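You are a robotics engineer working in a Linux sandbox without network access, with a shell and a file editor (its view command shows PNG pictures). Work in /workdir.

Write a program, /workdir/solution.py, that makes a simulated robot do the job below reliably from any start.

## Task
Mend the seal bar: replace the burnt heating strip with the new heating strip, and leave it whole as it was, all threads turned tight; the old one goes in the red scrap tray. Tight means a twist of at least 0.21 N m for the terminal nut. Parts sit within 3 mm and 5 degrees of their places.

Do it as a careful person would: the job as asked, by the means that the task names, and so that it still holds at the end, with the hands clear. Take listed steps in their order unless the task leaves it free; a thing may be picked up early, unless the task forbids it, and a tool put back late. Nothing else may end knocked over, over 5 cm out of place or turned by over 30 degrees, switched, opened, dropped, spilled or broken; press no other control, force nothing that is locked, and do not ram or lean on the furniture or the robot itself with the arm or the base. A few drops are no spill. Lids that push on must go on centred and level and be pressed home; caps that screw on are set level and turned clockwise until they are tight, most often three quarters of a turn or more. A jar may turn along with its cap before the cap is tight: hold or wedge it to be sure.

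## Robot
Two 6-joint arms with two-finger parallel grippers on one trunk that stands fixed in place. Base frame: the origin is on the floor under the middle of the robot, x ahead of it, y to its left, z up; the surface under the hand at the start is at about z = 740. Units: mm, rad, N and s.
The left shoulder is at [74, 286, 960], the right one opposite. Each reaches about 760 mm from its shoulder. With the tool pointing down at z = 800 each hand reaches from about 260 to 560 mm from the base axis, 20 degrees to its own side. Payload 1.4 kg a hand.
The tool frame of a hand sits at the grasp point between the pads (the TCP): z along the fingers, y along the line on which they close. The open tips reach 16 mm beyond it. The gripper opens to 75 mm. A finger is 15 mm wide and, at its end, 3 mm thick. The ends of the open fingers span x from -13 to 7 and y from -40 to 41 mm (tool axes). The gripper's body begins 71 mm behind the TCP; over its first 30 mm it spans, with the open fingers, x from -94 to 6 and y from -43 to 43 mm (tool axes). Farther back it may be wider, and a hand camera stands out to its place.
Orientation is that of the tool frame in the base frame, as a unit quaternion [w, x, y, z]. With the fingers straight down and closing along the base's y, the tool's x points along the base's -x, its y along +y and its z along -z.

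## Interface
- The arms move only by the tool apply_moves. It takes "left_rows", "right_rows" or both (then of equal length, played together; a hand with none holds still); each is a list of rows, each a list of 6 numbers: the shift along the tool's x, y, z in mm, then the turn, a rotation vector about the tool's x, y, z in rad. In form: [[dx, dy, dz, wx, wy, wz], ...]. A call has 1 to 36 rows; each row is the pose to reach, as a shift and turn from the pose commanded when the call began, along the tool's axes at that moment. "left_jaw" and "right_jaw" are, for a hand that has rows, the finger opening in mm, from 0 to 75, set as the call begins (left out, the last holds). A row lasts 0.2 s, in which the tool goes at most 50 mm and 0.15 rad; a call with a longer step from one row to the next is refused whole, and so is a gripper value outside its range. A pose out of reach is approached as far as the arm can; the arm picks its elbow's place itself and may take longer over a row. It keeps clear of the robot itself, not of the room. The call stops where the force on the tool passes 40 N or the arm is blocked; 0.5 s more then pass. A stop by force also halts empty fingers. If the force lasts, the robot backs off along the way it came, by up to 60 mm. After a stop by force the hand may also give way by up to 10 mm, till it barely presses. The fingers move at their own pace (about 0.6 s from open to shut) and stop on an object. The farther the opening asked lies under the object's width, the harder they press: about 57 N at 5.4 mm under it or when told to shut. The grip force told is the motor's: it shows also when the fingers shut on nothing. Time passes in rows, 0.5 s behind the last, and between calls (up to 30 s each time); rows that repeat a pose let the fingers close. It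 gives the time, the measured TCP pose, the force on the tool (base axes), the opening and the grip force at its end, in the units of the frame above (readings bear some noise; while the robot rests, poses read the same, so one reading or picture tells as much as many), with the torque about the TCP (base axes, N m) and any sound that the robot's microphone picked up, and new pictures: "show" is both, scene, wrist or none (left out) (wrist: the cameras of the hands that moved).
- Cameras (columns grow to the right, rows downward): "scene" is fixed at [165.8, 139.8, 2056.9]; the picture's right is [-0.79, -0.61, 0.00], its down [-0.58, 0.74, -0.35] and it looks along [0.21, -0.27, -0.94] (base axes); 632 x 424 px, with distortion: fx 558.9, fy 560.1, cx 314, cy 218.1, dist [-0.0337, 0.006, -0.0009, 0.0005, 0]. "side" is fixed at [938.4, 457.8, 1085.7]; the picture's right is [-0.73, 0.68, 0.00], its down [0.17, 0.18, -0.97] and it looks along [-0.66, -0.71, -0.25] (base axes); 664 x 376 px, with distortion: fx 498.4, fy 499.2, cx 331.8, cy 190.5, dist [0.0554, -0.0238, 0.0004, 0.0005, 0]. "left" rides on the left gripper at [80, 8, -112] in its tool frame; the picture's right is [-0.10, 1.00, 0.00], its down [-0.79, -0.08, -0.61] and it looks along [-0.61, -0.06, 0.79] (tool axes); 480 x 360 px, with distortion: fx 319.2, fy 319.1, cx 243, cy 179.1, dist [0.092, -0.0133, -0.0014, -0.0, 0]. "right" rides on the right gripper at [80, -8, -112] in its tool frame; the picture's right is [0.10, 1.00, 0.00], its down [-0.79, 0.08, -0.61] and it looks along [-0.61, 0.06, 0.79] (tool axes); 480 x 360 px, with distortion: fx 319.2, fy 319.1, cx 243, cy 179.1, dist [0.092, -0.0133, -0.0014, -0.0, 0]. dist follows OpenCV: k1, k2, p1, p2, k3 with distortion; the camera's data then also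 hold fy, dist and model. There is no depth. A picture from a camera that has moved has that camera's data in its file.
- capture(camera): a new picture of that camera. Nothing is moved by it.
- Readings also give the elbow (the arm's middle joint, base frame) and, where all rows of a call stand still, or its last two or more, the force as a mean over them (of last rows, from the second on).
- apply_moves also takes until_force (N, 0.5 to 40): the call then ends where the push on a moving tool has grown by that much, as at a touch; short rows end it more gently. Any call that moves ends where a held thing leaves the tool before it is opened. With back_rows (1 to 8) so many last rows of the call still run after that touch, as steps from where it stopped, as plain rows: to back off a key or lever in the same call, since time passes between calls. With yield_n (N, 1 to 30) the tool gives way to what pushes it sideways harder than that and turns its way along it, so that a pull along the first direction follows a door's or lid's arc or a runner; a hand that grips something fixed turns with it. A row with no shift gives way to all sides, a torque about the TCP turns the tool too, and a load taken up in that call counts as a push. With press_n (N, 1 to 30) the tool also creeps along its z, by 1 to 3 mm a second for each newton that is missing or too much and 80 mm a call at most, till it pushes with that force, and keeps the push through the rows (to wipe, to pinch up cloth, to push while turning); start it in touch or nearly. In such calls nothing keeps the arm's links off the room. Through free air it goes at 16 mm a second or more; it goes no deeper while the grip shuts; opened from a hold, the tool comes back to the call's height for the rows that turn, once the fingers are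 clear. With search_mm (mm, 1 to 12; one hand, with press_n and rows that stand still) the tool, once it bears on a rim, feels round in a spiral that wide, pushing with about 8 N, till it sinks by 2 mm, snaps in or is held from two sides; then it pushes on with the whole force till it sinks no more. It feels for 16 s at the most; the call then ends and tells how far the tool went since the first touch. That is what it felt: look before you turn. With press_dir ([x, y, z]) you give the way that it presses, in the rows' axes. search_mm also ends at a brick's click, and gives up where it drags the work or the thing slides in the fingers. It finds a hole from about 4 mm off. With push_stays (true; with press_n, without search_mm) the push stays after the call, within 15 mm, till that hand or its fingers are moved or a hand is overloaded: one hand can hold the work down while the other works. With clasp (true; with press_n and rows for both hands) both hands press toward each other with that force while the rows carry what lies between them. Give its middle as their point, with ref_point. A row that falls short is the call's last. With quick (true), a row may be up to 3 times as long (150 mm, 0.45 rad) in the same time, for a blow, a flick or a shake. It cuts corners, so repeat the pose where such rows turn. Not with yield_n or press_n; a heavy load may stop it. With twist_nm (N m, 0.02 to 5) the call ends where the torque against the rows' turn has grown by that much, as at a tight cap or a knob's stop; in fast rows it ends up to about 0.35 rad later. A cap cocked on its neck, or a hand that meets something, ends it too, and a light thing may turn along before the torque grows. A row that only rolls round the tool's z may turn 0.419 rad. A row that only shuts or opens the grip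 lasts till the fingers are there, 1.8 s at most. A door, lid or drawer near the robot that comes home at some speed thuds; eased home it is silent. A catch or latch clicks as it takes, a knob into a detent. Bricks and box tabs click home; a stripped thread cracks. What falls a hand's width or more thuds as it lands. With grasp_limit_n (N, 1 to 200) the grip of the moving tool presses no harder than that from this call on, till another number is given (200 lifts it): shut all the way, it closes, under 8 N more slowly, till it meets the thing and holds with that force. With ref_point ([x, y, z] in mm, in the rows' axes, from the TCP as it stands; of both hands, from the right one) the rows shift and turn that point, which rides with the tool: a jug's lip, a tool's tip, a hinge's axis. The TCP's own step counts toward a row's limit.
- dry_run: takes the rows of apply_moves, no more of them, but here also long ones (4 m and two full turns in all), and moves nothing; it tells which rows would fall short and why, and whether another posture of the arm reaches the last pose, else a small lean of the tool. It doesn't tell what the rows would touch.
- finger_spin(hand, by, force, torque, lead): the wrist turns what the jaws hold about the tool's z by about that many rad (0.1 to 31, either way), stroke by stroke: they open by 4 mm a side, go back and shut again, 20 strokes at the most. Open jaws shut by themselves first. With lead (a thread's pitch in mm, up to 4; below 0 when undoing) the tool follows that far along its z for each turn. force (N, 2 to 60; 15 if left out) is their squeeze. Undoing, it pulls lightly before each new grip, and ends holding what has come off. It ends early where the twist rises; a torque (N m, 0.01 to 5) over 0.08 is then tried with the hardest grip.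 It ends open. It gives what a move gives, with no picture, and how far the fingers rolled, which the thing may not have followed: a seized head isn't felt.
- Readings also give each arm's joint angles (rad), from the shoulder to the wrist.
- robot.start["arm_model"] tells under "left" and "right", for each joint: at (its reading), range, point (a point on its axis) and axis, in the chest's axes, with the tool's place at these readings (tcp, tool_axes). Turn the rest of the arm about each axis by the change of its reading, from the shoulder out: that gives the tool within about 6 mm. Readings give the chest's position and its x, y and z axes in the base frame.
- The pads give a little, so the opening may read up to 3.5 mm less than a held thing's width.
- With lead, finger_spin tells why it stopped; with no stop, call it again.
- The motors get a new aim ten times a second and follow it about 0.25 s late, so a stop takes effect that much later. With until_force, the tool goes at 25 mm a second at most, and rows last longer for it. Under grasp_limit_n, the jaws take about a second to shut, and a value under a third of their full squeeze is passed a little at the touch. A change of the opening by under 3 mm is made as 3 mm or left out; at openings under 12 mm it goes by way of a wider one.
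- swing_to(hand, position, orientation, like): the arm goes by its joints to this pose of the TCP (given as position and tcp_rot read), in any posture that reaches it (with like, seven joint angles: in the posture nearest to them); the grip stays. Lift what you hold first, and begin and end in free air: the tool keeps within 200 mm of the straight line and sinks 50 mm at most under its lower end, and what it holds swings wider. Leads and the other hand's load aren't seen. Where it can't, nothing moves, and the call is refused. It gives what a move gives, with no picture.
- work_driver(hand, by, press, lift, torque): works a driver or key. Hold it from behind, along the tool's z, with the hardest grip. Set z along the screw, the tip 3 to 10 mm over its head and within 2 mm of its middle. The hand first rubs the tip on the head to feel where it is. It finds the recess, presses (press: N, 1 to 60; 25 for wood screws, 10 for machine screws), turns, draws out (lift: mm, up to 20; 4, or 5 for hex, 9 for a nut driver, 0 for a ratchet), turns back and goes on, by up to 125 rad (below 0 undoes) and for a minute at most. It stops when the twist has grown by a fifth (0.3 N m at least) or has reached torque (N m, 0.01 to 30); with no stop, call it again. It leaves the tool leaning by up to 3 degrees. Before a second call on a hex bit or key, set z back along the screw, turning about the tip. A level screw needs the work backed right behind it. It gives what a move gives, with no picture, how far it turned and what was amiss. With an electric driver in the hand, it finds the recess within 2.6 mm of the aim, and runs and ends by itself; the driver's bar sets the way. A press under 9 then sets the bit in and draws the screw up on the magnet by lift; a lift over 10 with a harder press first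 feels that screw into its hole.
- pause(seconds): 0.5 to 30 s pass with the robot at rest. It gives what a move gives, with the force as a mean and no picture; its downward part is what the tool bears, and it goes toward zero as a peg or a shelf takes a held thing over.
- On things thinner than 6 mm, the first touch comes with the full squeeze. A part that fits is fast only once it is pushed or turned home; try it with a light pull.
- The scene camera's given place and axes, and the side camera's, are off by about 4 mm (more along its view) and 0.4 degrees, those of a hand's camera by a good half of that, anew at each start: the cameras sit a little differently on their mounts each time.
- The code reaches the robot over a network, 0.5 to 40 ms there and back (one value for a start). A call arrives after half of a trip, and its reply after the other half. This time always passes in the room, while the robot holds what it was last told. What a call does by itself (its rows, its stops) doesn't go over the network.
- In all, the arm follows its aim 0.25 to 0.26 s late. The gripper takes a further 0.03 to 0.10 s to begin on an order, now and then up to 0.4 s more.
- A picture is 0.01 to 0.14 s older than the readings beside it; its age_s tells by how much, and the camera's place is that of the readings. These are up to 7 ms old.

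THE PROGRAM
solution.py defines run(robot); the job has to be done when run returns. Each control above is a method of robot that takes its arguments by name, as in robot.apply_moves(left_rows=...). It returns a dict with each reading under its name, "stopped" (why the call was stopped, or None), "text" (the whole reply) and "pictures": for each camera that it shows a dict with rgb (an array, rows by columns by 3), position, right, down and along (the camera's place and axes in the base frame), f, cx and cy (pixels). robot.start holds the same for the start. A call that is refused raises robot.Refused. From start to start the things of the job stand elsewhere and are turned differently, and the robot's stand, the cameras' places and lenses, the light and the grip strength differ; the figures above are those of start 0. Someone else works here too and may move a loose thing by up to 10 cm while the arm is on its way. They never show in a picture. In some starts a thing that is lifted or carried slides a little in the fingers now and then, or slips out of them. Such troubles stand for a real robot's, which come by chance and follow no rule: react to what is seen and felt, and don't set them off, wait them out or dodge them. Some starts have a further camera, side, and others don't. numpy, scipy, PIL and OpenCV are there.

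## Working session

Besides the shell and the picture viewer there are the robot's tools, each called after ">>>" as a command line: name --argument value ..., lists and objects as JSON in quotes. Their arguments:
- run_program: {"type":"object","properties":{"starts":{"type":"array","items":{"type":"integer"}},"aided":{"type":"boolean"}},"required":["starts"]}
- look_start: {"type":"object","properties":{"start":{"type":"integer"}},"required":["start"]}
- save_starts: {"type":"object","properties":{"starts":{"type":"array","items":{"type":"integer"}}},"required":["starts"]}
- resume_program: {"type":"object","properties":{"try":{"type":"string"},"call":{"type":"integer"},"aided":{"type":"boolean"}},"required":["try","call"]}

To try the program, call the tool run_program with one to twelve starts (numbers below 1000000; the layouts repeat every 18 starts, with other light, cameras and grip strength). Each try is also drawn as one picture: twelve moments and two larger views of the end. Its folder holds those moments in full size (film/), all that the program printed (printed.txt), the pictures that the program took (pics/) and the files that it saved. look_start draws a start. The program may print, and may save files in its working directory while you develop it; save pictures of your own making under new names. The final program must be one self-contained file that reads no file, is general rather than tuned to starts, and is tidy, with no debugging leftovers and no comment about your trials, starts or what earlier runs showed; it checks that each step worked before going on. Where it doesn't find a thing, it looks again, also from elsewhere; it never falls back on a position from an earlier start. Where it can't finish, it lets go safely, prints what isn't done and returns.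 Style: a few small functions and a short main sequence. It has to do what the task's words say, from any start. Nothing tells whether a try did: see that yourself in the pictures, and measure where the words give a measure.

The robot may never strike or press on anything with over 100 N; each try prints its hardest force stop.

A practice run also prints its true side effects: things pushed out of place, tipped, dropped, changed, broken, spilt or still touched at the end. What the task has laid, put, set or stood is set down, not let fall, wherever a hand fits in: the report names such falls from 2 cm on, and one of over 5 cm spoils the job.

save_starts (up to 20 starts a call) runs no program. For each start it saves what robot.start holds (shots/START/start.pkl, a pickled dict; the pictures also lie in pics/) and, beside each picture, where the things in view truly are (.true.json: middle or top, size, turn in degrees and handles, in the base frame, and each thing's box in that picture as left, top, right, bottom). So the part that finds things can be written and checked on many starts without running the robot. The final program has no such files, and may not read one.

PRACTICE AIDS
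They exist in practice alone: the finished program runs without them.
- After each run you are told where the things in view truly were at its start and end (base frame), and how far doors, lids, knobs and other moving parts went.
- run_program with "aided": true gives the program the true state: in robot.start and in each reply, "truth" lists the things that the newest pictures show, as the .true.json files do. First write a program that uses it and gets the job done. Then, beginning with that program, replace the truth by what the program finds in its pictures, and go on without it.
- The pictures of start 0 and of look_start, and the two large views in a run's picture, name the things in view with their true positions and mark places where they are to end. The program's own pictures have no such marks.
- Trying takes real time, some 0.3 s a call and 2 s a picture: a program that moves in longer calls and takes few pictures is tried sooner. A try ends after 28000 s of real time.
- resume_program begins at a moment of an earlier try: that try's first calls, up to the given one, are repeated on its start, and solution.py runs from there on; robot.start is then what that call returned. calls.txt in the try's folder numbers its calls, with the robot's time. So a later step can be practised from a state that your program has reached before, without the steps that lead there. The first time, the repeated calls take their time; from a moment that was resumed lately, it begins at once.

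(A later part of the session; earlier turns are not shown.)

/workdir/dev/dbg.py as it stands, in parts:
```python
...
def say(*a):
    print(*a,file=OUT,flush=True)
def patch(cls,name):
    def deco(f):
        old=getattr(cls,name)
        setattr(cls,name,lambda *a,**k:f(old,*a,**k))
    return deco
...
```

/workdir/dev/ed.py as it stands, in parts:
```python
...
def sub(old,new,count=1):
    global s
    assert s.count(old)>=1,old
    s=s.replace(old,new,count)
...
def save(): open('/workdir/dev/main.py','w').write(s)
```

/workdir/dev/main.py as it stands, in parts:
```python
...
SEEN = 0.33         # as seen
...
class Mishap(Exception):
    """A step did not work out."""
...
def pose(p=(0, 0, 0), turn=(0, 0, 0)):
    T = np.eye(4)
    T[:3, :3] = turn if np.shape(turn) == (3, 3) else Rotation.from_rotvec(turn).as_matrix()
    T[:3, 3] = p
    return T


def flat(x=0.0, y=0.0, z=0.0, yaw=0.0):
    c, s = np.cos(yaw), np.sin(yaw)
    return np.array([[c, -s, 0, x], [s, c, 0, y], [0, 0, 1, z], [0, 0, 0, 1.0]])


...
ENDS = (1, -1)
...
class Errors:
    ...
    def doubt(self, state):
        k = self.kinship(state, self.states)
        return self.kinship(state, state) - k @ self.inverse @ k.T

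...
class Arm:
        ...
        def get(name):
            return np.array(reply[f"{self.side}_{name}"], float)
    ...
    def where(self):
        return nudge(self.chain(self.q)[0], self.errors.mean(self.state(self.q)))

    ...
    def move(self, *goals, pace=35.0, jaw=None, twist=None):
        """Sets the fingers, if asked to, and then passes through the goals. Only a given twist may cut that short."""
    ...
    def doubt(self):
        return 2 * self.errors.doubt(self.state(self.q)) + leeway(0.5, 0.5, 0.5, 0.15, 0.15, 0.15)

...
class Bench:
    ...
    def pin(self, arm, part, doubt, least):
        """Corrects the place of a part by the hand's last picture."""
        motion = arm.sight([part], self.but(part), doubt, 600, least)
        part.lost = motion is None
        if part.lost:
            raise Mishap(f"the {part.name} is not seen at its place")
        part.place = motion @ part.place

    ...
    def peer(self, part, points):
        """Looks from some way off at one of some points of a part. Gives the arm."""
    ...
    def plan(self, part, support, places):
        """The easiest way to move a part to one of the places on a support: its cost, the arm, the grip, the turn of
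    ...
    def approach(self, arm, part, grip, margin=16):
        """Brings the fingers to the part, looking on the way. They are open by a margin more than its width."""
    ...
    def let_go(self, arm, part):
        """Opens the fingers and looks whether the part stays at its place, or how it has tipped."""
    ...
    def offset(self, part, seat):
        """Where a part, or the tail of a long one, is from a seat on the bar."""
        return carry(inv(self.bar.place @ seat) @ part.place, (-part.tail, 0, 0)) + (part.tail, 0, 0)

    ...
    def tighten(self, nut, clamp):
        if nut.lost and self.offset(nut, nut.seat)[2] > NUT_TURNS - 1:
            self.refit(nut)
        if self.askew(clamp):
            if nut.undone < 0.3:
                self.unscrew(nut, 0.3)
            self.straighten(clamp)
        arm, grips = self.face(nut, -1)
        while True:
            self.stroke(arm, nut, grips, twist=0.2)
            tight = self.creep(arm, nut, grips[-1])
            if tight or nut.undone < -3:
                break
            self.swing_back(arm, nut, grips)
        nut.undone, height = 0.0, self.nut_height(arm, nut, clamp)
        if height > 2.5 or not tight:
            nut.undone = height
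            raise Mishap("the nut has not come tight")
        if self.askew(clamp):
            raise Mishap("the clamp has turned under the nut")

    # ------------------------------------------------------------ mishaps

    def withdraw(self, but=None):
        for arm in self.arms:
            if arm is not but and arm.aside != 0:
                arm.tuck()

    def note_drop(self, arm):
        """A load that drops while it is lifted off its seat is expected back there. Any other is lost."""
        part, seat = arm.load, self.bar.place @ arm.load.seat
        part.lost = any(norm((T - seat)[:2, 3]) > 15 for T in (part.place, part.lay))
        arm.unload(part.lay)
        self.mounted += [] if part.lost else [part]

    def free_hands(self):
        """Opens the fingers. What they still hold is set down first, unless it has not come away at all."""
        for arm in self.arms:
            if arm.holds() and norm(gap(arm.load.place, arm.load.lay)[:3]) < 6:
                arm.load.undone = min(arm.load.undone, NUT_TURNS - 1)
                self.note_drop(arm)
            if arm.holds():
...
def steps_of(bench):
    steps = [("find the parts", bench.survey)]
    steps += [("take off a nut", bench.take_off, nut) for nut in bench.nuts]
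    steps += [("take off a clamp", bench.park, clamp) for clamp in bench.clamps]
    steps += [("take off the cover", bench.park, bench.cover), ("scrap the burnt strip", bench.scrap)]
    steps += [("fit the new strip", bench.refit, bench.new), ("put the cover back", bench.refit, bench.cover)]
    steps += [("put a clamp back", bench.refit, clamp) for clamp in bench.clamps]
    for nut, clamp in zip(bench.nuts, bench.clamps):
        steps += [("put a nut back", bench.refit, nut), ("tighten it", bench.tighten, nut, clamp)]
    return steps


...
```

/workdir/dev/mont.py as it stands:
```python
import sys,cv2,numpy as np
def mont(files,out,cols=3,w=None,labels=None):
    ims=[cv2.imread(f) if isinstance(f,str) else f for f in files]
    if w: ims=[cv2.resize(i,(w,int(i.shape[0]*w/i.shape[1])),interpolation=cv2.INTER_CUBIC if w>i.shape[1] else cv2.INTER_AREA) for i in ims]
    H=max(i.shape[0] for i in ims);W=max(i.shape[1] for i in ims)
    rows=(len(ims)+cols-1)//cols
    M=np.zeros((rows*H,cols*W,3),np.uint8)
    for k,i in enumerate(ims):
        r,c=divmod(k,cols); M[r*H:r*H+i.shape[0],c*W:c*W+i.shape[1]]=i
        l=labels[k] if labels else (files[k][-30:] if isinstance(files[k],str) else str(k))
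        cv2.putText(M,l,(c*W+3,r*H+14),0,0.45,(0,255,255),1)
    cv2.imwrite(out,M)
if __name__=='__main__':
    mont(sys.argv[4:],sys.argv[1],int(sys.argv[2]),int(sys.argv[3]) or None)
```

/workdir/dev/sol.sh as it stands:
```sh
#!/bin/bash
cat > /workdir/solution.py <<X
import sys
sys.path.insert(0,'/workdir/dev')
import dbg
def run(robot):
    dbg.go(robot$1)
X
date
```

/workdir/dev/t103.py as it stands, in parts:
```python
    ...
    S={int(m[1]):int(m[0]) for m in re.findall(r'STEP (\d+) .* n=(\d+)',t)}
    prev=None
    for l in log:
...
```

```bash
cd /workdir && sed -i 's/^    prev=None/    prev=None\n    if not S: continue/' dev/t103.py && python dev/t103.py 063 064 065 066 067 068 069 07 | sort -u | cut -c1-200; sed -n 560,760p dev/main.py
```

```text
066_start3000 S 14 490 dyaw -4 dist 11 jaw 0.0 rows 2 nut [802.0] cov [0. 0. 0.] []
066_start3003 S 12 349 dyaw 20 dist 309 jaw 0.0 rows 15 nut [806.0] cov [1. 1. 0.] []
066_start3003 S 14 483 dyaw -22 dist 17 jaw 0.0 rows 4 nut [802.0] cov [-1.  0.  1.] []
066_start3006 S 12 335 dyaw -19 dist 313 jaw 0.0 rows 19 nut [808.0] cov [1. 0. 0.] []
066_start3006 S 14 466 dyaw 30 dist 16 jaw 0.0 rows 4 nut [802.0] cov [-2.  0.  0.] []
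066_start3006 S 14 514 dyaw -8 dist 10 jaw 0.0 rows 3 nut [802.0] cov [-1.  0.  0.] []
066_start3011 S 12 408 dyaw 16 dist 313 jaw 0.0 rows 19 nut [808.0] cov [ 0. -2.  0.] []
066_start3011 S 12 414 dyaw -18 dist 314 jaw 0.0 rows 20 nut [806.0] cov [-1.  5.  0.] []
066_start3011 S 12 414 dyaw -34 dist 31 jaw 0.0 rows 20 nut [806.0] cov [-1.  5.  0.] []
066_start3011 S 12 471 dyaw 34 dist 18 jaw 0.0 rows 6 nut [803.0] cov [-2.  0.  0.] []
066_start3015 S 11 349 dyaw -17 dist 42 jaw None rows 6 nut [813.0] cov [-1. -1.  0.] []
066_start3015 S 12 426 dyaw 17 dist 18 jaw 0.0 rows 4 nut [803.0] cov [2. 1. 1.] []
066_start3016 S 14 604 dyaw 4 dist 17 jaw 0.0 rows 2 nut [802.0] cov [0. 0. 0.] []
074_start4005 S 12 347 dyaw 12 dist 317 jaw 0.0 rows 22 nut [805.0] cov [1. 1. 0.] []
074_start4005 S 14 463 dyaw -13 dist 14 jaw 0.0 rows 5 nut [802.0] cov [0. 1. 0.] []
        strain = self.strain(T, heights)
        if strain < np.inf:
            strain += 0.3 * min(15, self.strain(up(T, TABLE + CARRY + 25 - T[2, 3]), heights))
        return strain

    def read(self, reply):
        """Takes in the readings of a reply and gives the angles of the motors."""
        def get(name):
            return np.array(reply[f"{self.side}_{name}"], float)
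        T = pose(get("position"), Rotation.from_quat(np.roll(get("tcp_rot"), -1)).as_matrix())
        motors = self.solve(T, get("joint angles")[self.JOINTS])[0]
        self.link = np.clip(self.link, motors[0] - self.PLAY, motors[0] + self.PLAY)
        self.q, self.opening, self.twist = np.r_[self.link, motors[1:]], float(get("opening")), get("moment")[2]
        self.place_load()
        return motors

    def halt(self, reply):
        """After a stop the robot aims at about where the arm has got to; what that is off by has to be learnt anew."""
        self.aim, self.gain = self.read(reply), 0.6

    def state(self, q):
        """The posture, the count of moves and how each source of error moves the tool."""
        T, J = self.chain(q)
        weight = (levered(T[:3, :3] @ (-5, 0, -110)) @ J)[2] / 100
        sources = np.c_[J, J * weight, levered(T[:3, 3] - [400, 0, TABLE]), block_diag(T[:3, :3], T[:3, :3])]
        return q[None], np.array([self.moves]), sources[None]

    def where(self):
        return nudge(self.chain(self.q)[0], self.errors.mean(self.state(self.q)))

    def misread(self, T, q):
        """The pose that is read when the tool is truly at T, in a posture near q."""
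        return nudge(T, -self.errors.mean(self.state(q)))

    def place_load(self):
        if self.load:
            self.load.place = self.where() @ self.hold

    def pinches(self):
        """Whether the fingers are shut on something of the width that they were after."""
        return -3.5 < self.opening - self.width < 0.7

    def holds(self):
        return self.load is not None and abs(self.opening - self.width) < 4

    def unload(self, place):
        """Notes that the load now rests at the place, and gives it."""
        part, self.load = self.load, None
        part.place, part.astray = place, False
        return part

    def holding(self, place, z=0.0, spot=(0, 0), rise=0.0, sway=0.0):
        """The pose of the tool that has the load z over a place and at a spot along that place's axes. The far end of a
        long load is higher by `rise` and to the side by `sway`."""
        tail = self.load.tail
        turn = np.array([0, -rise, sway]) / (2 * tail or np.inf)
        return up(place, z) @ pose((spot[0] - tail, spot[1], 0), turn) @ flat(tail) @ inv(self.hold)

    def hand(self):
        T = self.where()
        return [Part("finger", FINGERS[s], T @ flat(y=s * self.opening / 2)) for s in ENDS] + [Part("palm", PALM, T)]

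    def polar(self, T):
        """A pose as its bearing, its heading from there, and the shift and turn that are left without these two."""
        bearing = self.bearing(T[:3, 3])
        T = inv(flat(*self.points[0], bearing)) @ T
        heading = np.arctan2(-T[0, 1], T[1, 1])
        return np.r_[bearing, heading, T[:3, 3], gap(flat(yaw=-heading) @ T, DOWN)[3:]]

    def poses(self, rows):
        """The poses whose polar forms are the rows."""
        bearing, heading = (Rotation.from_rotvec(rows[:, [k]] * (0, 0, 1)) for k in (0, 1))
        T = np.tile(np.eye(4), (len(rows), 1, 1))
        T[:, :3, :3] = (bearing * heading * Rotation.from_rotvec(rows[:, 5:])).as_matrix()
        T[:, :3, 3] = self.points[0] + bearing.apply(rows[:, 2:5])
        return T @ DOWN

    def route(self, start, goal, spine=((0, 0, 0),)):
        """The cost of the best way between two poses, and the poses that it leads through. To get past things that may
        be tall, the hand is drawn towards the shoulder. A long load, given by points along it, stays level and off the
        robot."""
        ends, best = np.array([self.polar(start), self.polar(goal)]), (np.inf, [])
        inner = ends * np.repeat([1, len(spine) > 1], [5, 3])
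        inner[:, 2], inner[:, 4] = 190 + 150 * norm(inner[:, 5:], axis=1), TABLE + 160 - self.points[0, 2]
        for share in np.linspace(0, 1, 6):
            via = ends + share * (inner - ends)
            way = self.poses(np.concatenate(np.linspace([ends[0], *via], [*via, ends[1]], 16, axis=1)))
            points = np.r_[self.HULL, spine] @ way[:, :3, :3].transpose(0, 2, 1) + way[:, None, :3, 3]
            if share > best[0] or share and (np.abs(points[:, len(self.HULL):, :2]) + 25 < BEAM[:2]).all(2).any():
                break
            cost = share + (self.hazards[cell_of(points[1:])] * norm(np.diff(points, axis=0), axis=2)).max(1).sum() / 15
            if cost < best[0]:
                best = cost, self.poses(via) if share else []
        return best

    def track(self, goals, pace):
        """The joint angles along a way through the goals that curves round the shoulder."""
        T, q, path = self.where(), self.q, []
        for goal in goals:
            start, end, v = self.polar(T), self.polar(goal), gap(goal, T)
            count = int(max(norm(v[:3]) / pace, norm(v[3:]) / 0.14, abs(sum((end - start)[:2])) / 0.14)) + 1
            for point in self.poses(np.linspace(start, end, count + 1)[1:]):
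                for _ in range(2):
                    q, miss = self.solve(self.misread(point, q), q)
                if miss > 15:
                    raise Mishap(f"the {self.side} arm cannot reach its goal")
                path.append(q)
            T = goal
        return path

    def led(self, path):
        """Adds to each joint the lead that its friction asks for."""
        reach = norm(self.where()[:2, 3] - self.points[0, :2])
        slack = np.array([6.5, 3 + 0.025 * reach, 7, 5, 5.7, 5.3]) * 1e-3
        lead, aims = np.clip(self.aim - self.bias - self.q, -slack, slack), []
        for before, q in zip([self.q] + path, path):
            lead = np.clip(lead + (q - before) / 0.0015 * slack, -slack, slack)
            aims.append(q + lead + self.bias)
        return aims

    def split(self, a, b):
        v = gap(self.chain(a)[0], self.chain(b)[0])
        if norm(v[:3]) < 48 and norm(v[3:]) < 0.148:
            return [b]
        return self.split(a, (a + b) / 2) + self.split((a + b) / 2, b)

    def send(self, aims, **options):
        """Plays the aims of the joints as rows. Gives why they were stopped, if they were."""
        while aims:
            steps = [q for a, b in zip([self.aim] + aims, aims) for q in self.split(a, b)]
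            back, batch, aims = inv(self.chain(self.aim)[0]), steps[:36], steps[36:]
            rows = [gap(back @ self.chain(q)[0], np.eye(4)).round(7).tolist() for q in batch]
            reply = self.robot.apply_moves(**{f"{self.side}_rows": rows}, **options)
            self.moves += 1
            if reply["stopped"]:
                self.halt(reply)
                self.other.halt(reply)
                return reply["stopped"]
            if "out of reach" in reply["text"]:
                self.halt(reply)
                continue
            for self.aim in batch:
                self.link = np.clip(self.link, self.aim[0] - 2 * self.PLAY, self.aim[0] + 2 * self.PLAY)
            self.read(reply)
        return None

    def move(self, *goals, pace=35.0, jaw=None, twist=None):
        """Sets the fingers, if asked to, and then passes through the goals. Only a given twist may cut that short."""
        path, options = self.track(goals, pace), {}
        if jaw is not None:
            options[f"{self.side}_jaw"] = float(jaw)
        if twist:
            options["twist_nm"] = twist
        stopped = self.send([self.aim] * (0 if jaw is None else 3) + self.led(path), **options)
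        if stopped and not twist:
            raise Mishap(stopped)
        return path

    def goto(self, *goals, **options):
        """A move through free air, from which the arm also learns how it sags."""
        before = self.q
        target = self.move(*goals, **options)[-1]
        self.bias += self.gain * np.clip(target - self.q, -0.012, 0.012) * (np.abs(self.q - before) > 0.004)
        self.gain = max(0.2, 0.75 * self.gain)

    def travel(self, goal, **options):
        """A move over the bench that keeps clear of what may be tall."""
        load = [carry(self.hold, self.load.spine)] if self.load else []
        self.goto(*self.route(self.where(), goal, *load)[1], goal, **options)

    def rise(self, pace=20.0):
        """Straight up, till the fingertips or what they hold can pass over everything on the bench."""
        lowest = self.load.corners()[:, 2].min() if self.load else self.where()[2, 3] - 15
        if lowest < TABLE + CARRY - 5:
            self.move(up(self.where(), TABLE + CARRY - lowest), pace=pace)

    def folded(self, bearing):
        return flat(*self.points[0, :2], 0, bearing) @ pinch((190, 0, TABLE + 250))

    def tuck(self, aside=0.0):
        """Folds the arm up near its shoulder, out of the way of the other arm and of the scene camera."""
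        self.rise()
        bearing = self.waiting - aside * np.sign(self.points[0, 1])
        self.goto(self.folded(self.bearing(self.where()[:3, 3])), self.folded(bearing), pace=45)
        self.aside = aside

    def picture(self):
        """Takes a picture by the hand's camera. The fingertips in the first one tell how the camera sits."""
        self.view = View(self.robot.capture(camera=self.side)["pictures"][self.side], self.where() @ self.mount)
        if not self.errors.errors:
            T, hand = self.where(), self.hand()
            frame = pose(self.view.place[:3, 3], T[:3, :3])
            motion, share, _ = fit(self.view, hand[:2], hand[2:], frame, leeway(2.5, 2.5, 2.5, 0, 0, 0))
            if share > 0.35:
                self.mount = inv(motion @ T) @ self.view.place
                self.view.place = T @ self.mount

    def doubt(self):
        return 2 * self.errors.doubt(self.state(self.q)) + leeway(0.5, 0.5, 0.5, 0.15, 0.15, 0.15)

    def learn(self, seen, info, doubt):
```

```bash
cd /workdir && sed -n 322,421p dev/main.py && sed -n 760,793p dev/main.py && sed -n 965,1045p dev/main.py; python dev/mont.py view/a.jpg 2 700 runs/074_start4005/ov_396.jpg runs/074_start4005/ov_398.jpg runs/074_start4005/ov_400.jpg runs/074_start4005/ov_442.jpg
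```

```text
class Outline:
    """The points on the edges of the movers that a view should show, with the change of colour expected at each."""

    def __init__(self, view, movers, others):
        rows = []
        for part in movers:
            T = inv(view.place) @ part.place
            rows.append(np.concatenate([solid.edges for solid in part.solids]) @ T[:3, :3].T)
            rows[-1][:, 0] += T[:3, 3]
        P, along, n1, n2 = np.concatenate(rows).transpose(1, 0, 2)
        front1, front2 = (P * n1).sum(1) < 0, (P * n2).sum(1) < 0
        keep = np.where((n1 * n2).sum(1) < 0.85, front1 | front2, front1 != front2) & (P[:, 2] > 30)
        keep[keep] = view.shows(P[keep, :2] / P[keep, 2:])
        P, along = P[keep], along[keep]
        xy = P[:, :2] / P[:, 2:]
        step = (along[:, :2] - xy * along[:, 2:]) / P[:, 2:] * view.f
        across = unit(step[:, ::-1] * [1, -1])
        rays = np.concatenate([xy + across * s / view.f for s in (0, -1.5, 1.5)])
        depth, tones, normal = (np.split(a, 3) for a in cast(view.place, movers + others, rays))
        change = tones[2] - tones[1]
        keep = (depth[0] > P[:, 2] - 0.3) & (change.any(1) | (norm(np.cross(normal[1], normal[2]), axis=1) > 0.7))
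        brighter = change.mean(1, keepdims=True)
        unsure = np.abs(brighter) < 0.45    # gloss and shade may make either side the brighter one
        seek, either = unit(change - np.where(unsure, 1, 0.8) * brighter), 0.6 * unsure[:, 0]
        contrast = 0.6 * (seek * change).sum(1) + 0.2 * either
        weight = np.minimum(norm(step, axis=1) / 5, 1) * np.minimum(contrast / 0.25, 1)
        self.view, self.P, self.xy, self.across, self.weight = view, P[keep], xy[keep], across[keep], weight[keep]
        self.seek, self.either = np.float32(seek / contrast[:, None])[keep], np.float32(either / contrast)[keep]

    def match(self, xy, blur, pick=slice(None)):
        """How much of the expected change the picture has at xy (guesses by points by 2)."""
        across = np.float32(self.across[pick])
        slope = sum(self.view.sample(image, xy) * across[:, [k]] for k, image in enumerate(self.view.slope(blur)))
        either = np.abs(slope @ np.full(3, 1 / 3, "f")) * self.either[pick]
        return np.einsum("hnc,nc->hn", slope, self.seek[pick]) + either

    def motion(self, frame):
        """How the points move in the picture with shifts along and turns about the axes of the frame."""
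        F = inv(self.view.place) @ frame
        axes, lever = F[:3, :3].T, self.P - F[:3, 3]
        d = np.stack([np.broadcast_to(a, lever.shape) for a in axes] + [np.cross(a, lever) for a in axes])
        return (d[..., :2] - self.xy * d[..., 2:]) / self.P[:, 2:]

    def measure(self, reach):
        """For each point, the pixels to the nearest fitting edge of the picture and how clear that edge is."""
        s = np.arange(-reach, reach + 0.1, 0.5)
        r = self.match(self.xy + s[:, None, None] * self.across / self.view.f, 0.7)
        peak = (r[1:-1] >= r[:-2]) & (r[1:-1] > r[2:])
        worth = np.where(peak, np.tanh(r[1:-1]), 0) * np.exp(-1.1 * (s[1:-1, None] / reach) ** 2)
        k, i = worth.argmax(0) + 1, np.arange(len(self.xy))
        a, b, c = r[k - 1, i], r[k, i], r[k + 1, i]
        offset = s[k] + 0.25 * np.clip((a - c) / np.minimum(a - 2 * b + c, -1e-6), -1, 1)
        return offset, np.where(worth.max(0) > 0, np.clip(1.5 * np.tanh(b) - 0.3, 0, 1), 0)

    def guess(self, frame, root, tries):
        """The best of many random motions, refined on ever sharper pictures."""
        rng = np.random.default_rng(0)
        pick = rng.permutation(len(self.P))[:250]
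        J, weight = np.tensordot(root.T, self.motion(frame)[:, pick], 1), self.weight[pick]
        pull = (J * self.across[pick]).sum(2) * self.view.f
        guesses = np.r_[np.zeros((1, 6)), rng.normal(size=(tries, 6)) * 1.2]
        for blur, scatter in ((3, 5), (3, 3), (3, 2), (1.5, 1.5), (1.5, 1), (1.5, 0.7), (0.7, 0.5), (0.7, 0.5)):
            r = np.tanh(np.maximum(self.match(self.xy[pick] + np.tensordot(guesses, J, 1), blur, pick), -0.2))
            score = r @ weight / weight.sum() - (0.003 + 0.6 / self.weight.sum()) * (guesses ** 2).sum(1)
            best = guesses[np.argsort(-score)[:30]]
            spread = np.linalg.cholesky(inv(pull @ pull.T / len(pick) * 4 / scatter ** 2 + np.eye(6) * 5 / scatter))
            guesses = np.r_[best, np.repeat(best, 15, 0) + rng.normal(size=(450, 6)) @ spread.T]
        return root @ best[0]


def fit(view, movers, others, frame, doubt, tries=600):
    """Lays the outline of the movers on the picture, within the doubt about their pose along the axes of the frame.
    Gives the motion that does it, the share of the outline that was found and what that tells about the pose."""
    x, prior = np.zeros(6), inv(doubt)
    for reach in [0, 0] * (tries > 0) + [4, 3, 2.5, 2.5]:
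        motion, here = frame @ pose(x[:3], x[3:]) @ inv(frame), frame @ pose(x[:3])
        outline = Outline(view, [part.moved(motion) for part in movers], others)
        if outline.weight.sum() < 6:
            return np.eye(4), 0.0, np.zeros((6, 6))
        if not reach:
            x += outline.guess(here, np.linalg.cholesky(doubt) * (0.4 if x.any() else 1), tries)
            continue
        offset, clear = outline.measure(reach)
        J, step = (outline.motion(here) * outline.across).sum(2).T * view.f, np.zeros(6)
        for _ in range(6):
            w = outline.weight * clear / (1 + ((offset - J @ step) / (reach / 4)) ** 2)
            info = J.T @ (J * w[:, None])
            step = np.linalg.solve(info + prior, J.T @ (w * offset) - prior @ x)
        x += step
    share = outline.weight @ (clear * (np.abs(offset - J @ step) < 1.2)) / (outline.weight.sum() + 2)
    return frame @ pose(x[:3], x[3:]) @ inv(frame), share, info


def wary_fit(view, movers, others, frame, narrow, wide, margin):
    """The fit within the narrow doubt, unless one within the wide doubt finds more of the outline by the margin."""
    near = fit(view, movers, others, frame, narrow, 1000)
    far = fit(view, movers, others, frame, wide, 3000) if near[1] + margin < 0.8 else near
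    return far if far[1] > near[1] + margin else near


    def learn(self, seen, info, doubt):
        """Takes in the pose at which the tool was seen, given a doubt about the things that showed it."""
        noise = 2 * inv(info + inv(leeway(50, 50, 50, 10, 10, 10))) + leeway(0.18, 0.18, 0.18, 0.08, 0.08, 0.08)
        self.errors.learn(self.state(self.q), gap(seen, self.chain(self.q)[0]), noise + doubt)
        self.place_load()
        self.view.place = self.where() @ self.mount

    def orient(self, firm, slack, others):
        """Corrects the arm by the firm parts in the last picture; the slack ones help to find them. Tells whether they
        were seen clearly."""
        T, others, doubt = self.where(), others + self.hand(), self.doubt()
        wide = 6 * doubt + leeway(2, 2, 2, 0.7, 0.7, 0.7) if self.errors.errors else doubt
        rough, share, _ = wary_fit(self.view, firm + slack, others, pose(T[:3, 3]), doubt, wide, 0.04)
        firm, slack = ([part.moved(rough) for part in parts] for parts in (firm, slack))
        fine, sure, info = fit(self.view, firm, slack + others, pose((rough @ T)[:3, 3]), leeway(3, 3, 3, 1, 1, 1), 0)
        clear = min(share, sure) > SEEN and max(share, sure) > CLEAR
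        if clear:
            self.learn(inv(fine @ rough) @ T, info, 0)
        return clear

    def sight(self, movers, others, doubt, tries=600, least=SEEN):
        """Fits standing parts to the last picture and shares the misfit out between the arm's error and the parts'
        place. Gives the motion that corrects that place, or None if the picture does not show them."""
        T, place = self.where(), movers[0].place
        there, back = levered(place[:3, 3] - T[:3, 3]), levered(T[:3, 3] - place[:3, 3])
        both = doubt + there @ self.doubt() @ there.T
        motion, share, info = fit(self.view, movers, others + self.hand(), pose(place[:3, 3]), both, tries)
        if share < least:
            return None
        self.learn(nudge(T, -back @ gap(motion @ place, place)), there.T @ info @ there, back @ doubt @ back.T)
        free = np.diag(doubt) > np.diag(leeway(0.2, 0.2, 0.2, 0.01, 0.01, 0.01))
        return nudge(place, gap(self.where() @ inv(T) @ motion @ place, place) * free) @ inv(place)

    def sight_load(self, others):
    def likeliest(self, arm, part, doubt, guesses):
        """The place near one of the guesses at which a part fits the hand's last picture best, and how well it does."""
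        def tried(T):
            motion, share, _ = fit(arm.view, [part.at(T)], others, pose(T[:3, 3]), doubt)
            if part.tail:    # the more edges a guess explains, the better; it should neither float nor sink in
                share *= (Outline(arm.view, [part.at(motion @ T)], others).weight.sum() / 150) ** 0.3
                share -= np.clip(abs(self.hover(part, motion @ T)) / 35 - 0.05, 0, 0.25)
            return motion @ T, share - 0.03 * (part in self.mounted) * norm(gap(T, part.place)[3:])

        others = self.but(part) + arm.hand()
        return max(map(tried, guesses), key=lambda found: found[1])

    def pin(self, arm, part, doubt, least):
        """Corrects the place of a part by the hand's last picture."""
        motion = arm.sight([part], self.but(part), doubt, 600, least)
        part.lost = motion is None
        if part.lost:
            raise Mishap(f"the {part.name} is not seen at its place")
        part.place = motion @ part.place

    def vantages(self, arms, part, points, away):
        """Arms and their poses for a look at one of some points of a part, the best first. It shows best from its side,
        except for the end of a long one."""
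        heights, axis, views = self.heights(), part.place[:3, 2 if part in self.nuts else 0], []
        for arm, p, heading, lean in product(arms, carry(part.place, points), np.linspace(-1.2, 1.2, 5), LEANS[:5]):
            T = pinch(p, arm.bearing(p) + heading, lean) @ flat(30, 0, -away)
            askance = lean ** 4 if part.tail else 2 - 2 * abs(T[:3, 1] @ axis) + abs(lean - 0.5)
            views.append((arm.strain(T, heights) + askance + 0.6 * (arm.aside is not None) + self.whim(), arm, T))
        return [(arm, T) for cost, arm, T in sorted(views, key=lambda view: view[0]) if cost < np.inf]

    def peer(self, part, points):
        """Looks from some way off at one of some points of a part. Gives the arm."""
        for arm, T in self.vantages(self.arms, part, points, 100)[:3]:
            with suppress(Mishap):
                self.use(arm, T[:3, 3])
                arm.travel(T, jaw=45)
                self.look(arm)
                return arm
        raise Mishap(f"neither hand can look at the {part.name}")

    def hanging(self, part):
        """The ways in which a small part near a stud may hang aslant on its tip."""
        tips = [self.bar.place @ up(clamp.seat, STUD_TOP - 6 - clamp.seat[2, 3]) for clamp in self.clamps]
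        tips = [tip for tip in tips if not part.tail and norm((tip - part.place)[:2, 3]) < 50]
        angles = np.linspace(-0.6, 0.6, 5)
        return [tip @ flat(yaw=yaw) @ pose(turn=(roll, 0.65, 0)) for tip, yaw, roll in product(tips, angles, angles)]

    def examine(self, part):
        """Finds how a part lies that may have fallen over or onto something."""
        for least in SEEN, CLEAR if self.attempt < 3 else SEEN:
            arm = self.peer(part, [np.add(part.core, (0.85 * end * part.tail, 0, 0)) for end in ENDS])
            below = self.tops(carry(part.place, np.concatenate([solid.edges[:, 0] for solid in part.solids])), part)
            levels = np.unique(np.percentile(below, (10, 60, 97), method="nearest").round())
            middle = flat(*carry(part.place, part.core)[:2], 0, heading_of(part.place))
            guesses = [part.resting(middle @ turn @ rest @ pose(-np.array(part.core)), z)
                       for turn, rest, z in product(YAWS[:1] if part.tail else YAWS, part.rests, levels)]
            last, part.astray = part.place, False
            part.place, level_share = self.likeliest(arm, part, self.doubt(part, 7), guesses)
            if levels.max() > TABLE:
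                part.astray = True
                guesses = [last, part.place, *guesses, *self.hanging(part)]
                place, share = self.likeliest(arm, part, self.doubt(part, 7), guesses)
                part.astray = share > level_share + 0.08
                part.place = place if part.astray else part.place
            self.pin(arm, part, self.doubt(part, 7), least)

    def use(self, arm, p):
        """Clears the way for an arm to work at p. The first time, it learns its errors by looking at the jig."""
        self.withdraw(arm)
        arm.rise()
        if arm.aside is not None:
            arm.goto(arm.folded(np.clip(arm.bearing(p) * arm.axes[0, 2], 0, 1) * arm.axes[0, 2]), pace=45, jaw=45)
        arm.aside = None
        if not arm.errors.errors:
            for _, T in self.vantages([arm], self.bar, [(x, 0, 30) for x in (-130, 130)], 140)[:3]:
                with suppress(Mishap):
                    arm.travel(T)
                    return self.look(arm)

    # ------------------------------------------------------------ taking and putting
```

View /workdir/view/a.jpg

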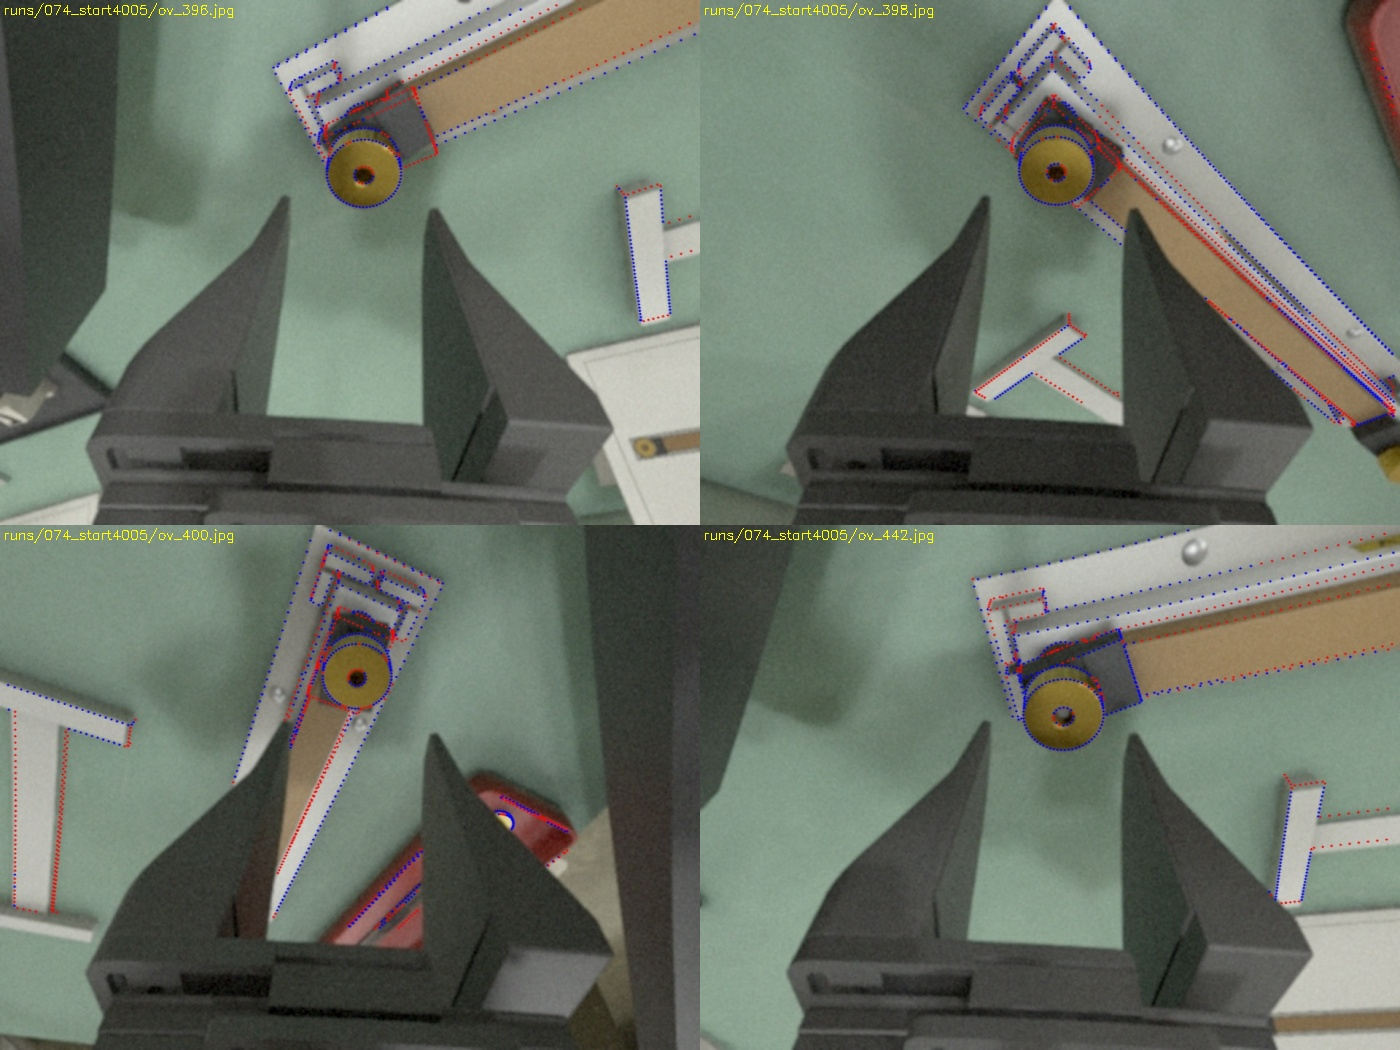

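```bash
cd /workdir && sed -n 1046,1086p dev/main.py && sed -n 537,560p dev/main.py && cat dev/ed.py && sed -n 847,860p dev/main.py && sed -n 56,64p dev/main.py
```

```text
    def crowding(self, part, T):
        """How much stands where the fingers have to go to take the part, or between them."""
        half = part.width(inv(part.place) @ T) / 2
        points = carry(T, [(x, side * y, z) for z in range(14, -70, -7) for x in (6, 0.9 * z - 21)
                           for y in np.linspace(half - 6, half + 15 - z / 4, 5) for side in ENDS])
        room = np.maximum(points[:, 2] - 3, part.corners()[:, 2].min() + 2) - self.tops(points, part)
        return np.sqrt(-0.5 * room[room < 0].sum())

    def plan(self, part, support, places):
        """The easiest way to move a part to one of the places on a support: its cost, the arm, the grip, the turn of
        the part and the number of the place."""
        def awkward(T, cramped):    # a long part had better not be swung round
            way, swing = norm((T - part.place)[:2, 3]), abs(T[:3, 0] @ part.place[:3, 1])
            return way / 1000 + (part.tail * swing / 35 if part.tail else 3 * cramped[cell_of(T[:3, 3])])

        def ranked(cramped):
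            return sorted((awkward(T, cramped), k) for k, T in enumerate(places))

        heights, start, places = self.heights(part), part.upright(), [support.place @ place for place in places]
        best, ways = (np.inf,), {arm: ranked(self.cramped(arm)) for arm in self.arms}
        grips = part.grips if support is self.bar or part in self.mounted else [*part.grips, *part.spare]
        for lean, arm, (point, heading) in product([*LEANS, *TILTS[:2]], self.arms, grips):
            grip = pinch(point, heading, lean)
            cost, turn = min(((arm.effort(start @ t @ grip, heights), t) for t in part.turns), key=lambda c: c[0])
            cost += lean ** 2 + 8 * (lean < 0) + 0.1 * (arm.aside is not None) + self.whim()
            cost += self.crowding(part, start @ turn @ grip)
            for way, k in ways[arm]:
                if cost + way >= best[0]:
                    break
                total = cost + way + arm.effort(places[k] @ grip, heights)
                if total < best[0]:
                    total += arm.route(start @ turn @ grip, places[k] @ grip, carry(inv(grip), part.spine))[0]
                best = min(best, (total, arm, grip, turn, k), key=lambda option: option[0])
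        if best[0] == np.inf:
            raise Mishap(f"neither arm can move the {part.name}")
        return best

    def cost(self, part, support, places):
        with suppress(Mishap):
            return self.plan(part, support, places)[0]
        return np.inf
    def bearing(self, p):
        return np.arctan2(p[1] - self.points[0, 1], p[0] - self.points[0, 0])

    def strain(self, T, heights):
        """How badly a tool pose suits the arm: stretched, twisted, or near the robot, its idle hand or things."""
        corners, bearing, wrist = carry(T, self.HULL), self.bearing(T[:3, 3]), carry(T, (0, 0, -200))[:2]
        backwards = (flat(yaw=-bearing) @ T)[1, 1] < -0.3
        far = norm(wrist - self.points[0, :2]) > 540 or norm([wrist, T[:2, 3]] - self.other.berth, axis=1).min() < 180
        room = min(norm(corners[0, :2] - self.points[0, :2]) - 80, (np.abs(corners) - BEAM).max(1).min())
        ahead = (np.abs(T[:3, 3]) - BEAM)[:2].max()
        if backwards or far or room < 0 or ahead < 10:
            return np.inf
        q, miss = self.solve(T, np.array([bearing * self.axes[0, 2], 0.6, 1.4, 1.0, np.pi / 2, 0]), 6)
        q, miss = self.solve(self.misread(T, q), q, 6)
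        if miss > 0.5 or (np.abs(q[:, None] - self.limits) < 0.17).any():
            return np.inf
        overlap = (heights[cell_of(corners)] + 5 - corners[:, 2]).max()
        hazard = self.hazards[cell_of(corners)].max()
        close = max(0, 1 - room / 30) ** 2 * 2 + (max(0, 75 - ahead) / 70) ** 2 + 2 * hazard
        return 6 * max(0, 1.2 - q[2]) ** 2 + 0.15 * q[5] ** 2 + close + (overlap > 0) * (3 + overlap / 4)

    def effort(self, T, heights):
        """The strain of working at a pose and of hovering over it."""
        strain = self.strain(T, heights)
"tiny editing helpers for main.py"
s=open('/workdir/dev/main.py').read()
def sub(old,new,count=1):
    global s
    assert s.count(old)>=1,old
    s=s.replace(old,new,count)
def between(a,b,new):
    global s
    i=s.index(a);j=s.index(b,i) if b else len(s)
    s=s[:i]+new+s[j:]
def save(): open('/workdir/dev/main.py','w').write(s)
    def whim(self):
        """A random cost that makes a step go another way after it has failed twice."""
        return 0.6 * max(0, self.attempt - 1) * self.dice.random()

    def heights(self, *ignored):
        """For each cell of the map, the top of the highest thing within 30 mm; unknown things count as tall."""
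        top = TABLE + 100.0 * self.strange
        for part in self.but(*ignored):
            for solid in part.solids:
                corners, inside = carry(part.place, solid.corners), np.zeros(top.shape, np.uint8)
                cv2.fillConvexPoly(inside, cv2.convexHull(np.int32(np.column_stack(cell_of(corners)[::-1]))), 1)
                top = np.maximum(top, inside * corners[:, 2].max())
        return cv2.dilate(top, cv2.getStructuringElement(cv2.MORPH_ELLIPSE, (2 * int(30 / CELL) + 1,) * 2))

    c, s = np.cos(yaw), np.sin(yaw)
    return np.array([[c, -s, 0, x], [s, c, 0, y], [0, 0, 1, z], [0, 0, 0, 1.0]])


def pinch(p, heading=0.0, lean=0.0):
    """The tool pose with the fingertips at p, pointing down and leaning so that they point towards the heading."""
    return flat(*p, heading) @ pose(turn=(0, np.pi - lean, 0)) @ flat(1.2 - 6.1 * lean, 0, -14.7)
```

```bash
cd /workdir/dev && cat > e1.py <<'E'
from ed import *
sub('''            raise Mishap("the clamp has turned under the nut")
''','''            raise Mishap("the clamp has turned under the nut")

    def cover_shift(self):
        """How far the cover lies along the bar from its seat. Under the clamps, its ends only show from the side."""
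        self.cover.place = self.bar.place @ self.cover.seat
        arm = self.peer(self.bar, [(end * self.cover.tail, 0, 35) for end in ENDS])
        self.pin(arm, self.cover, self.doubt(self.cover), SEEN)
        return self.offset(self.cover, self.cover.seat)[0]

    def slide_cover(self, by):
        """Takes the cover beside a clamp and slides it along the bar."""
        _, arm, grip, turn, _ = self.plan(self.cover, self.bar, [self.cover.seat @ turn for turn in self.cover.turns])
        self.approach(arm, self.cover, turn @ flat(25) @ grip)
        arm.move(pose(by * self.bar.place[:3, 0]) @ arm.where(), jaw=0)
        self.let_go(arm, self.cover)

    def check_cover(self):
        shift = self.cover_shift()
        if abs(shift) > 1.5 + 0.2 * self.attempt:
            self.slide_cover(-shift)
            raise Mishap("the cover has slid under its clamps")
''')
sub('''("tighten it", bench.tighten, nut, clamp)]
    return steps
''','''("tighten it", bench.tighten, nut, clamp)]
    return steps + [("check the cover", bench.check_cover)]
''')
save()
E
python e1.py && cat >> dbg.py <<'E'

def true_shift():
    tr={t['name'][:3]:t for t in R.log[-1]['r'].get('truth') or []}
    if 'non' not in tr or 'sea' not in tr: return None
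    return np.subtract(tr['non']['centre'],tr['sea']['centre'])
@patch(Bench,'cover_shift')
def _(old,B):
    s=old(B);t=true_shift();A=[a for a in B.arms if a.aside is None][0];C=inv(B.bar.place)@A.view.place
    say('  SHIFT',R.n,'%.1f'%s,'true',None if t is None else t@B.bar.place[:3,:3],A.side,'cam',C[:3,3]);return s
def slides(B):
    B.cover_shift()
    for by in 3,-3:
        B.slide_cover(by);B.slide_cover(-B.cover_shift());B.cover_shift()
E
./sol.sh ",until=1,extra=dbg.slides"
```

```text
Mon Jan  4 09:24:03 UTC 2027
```

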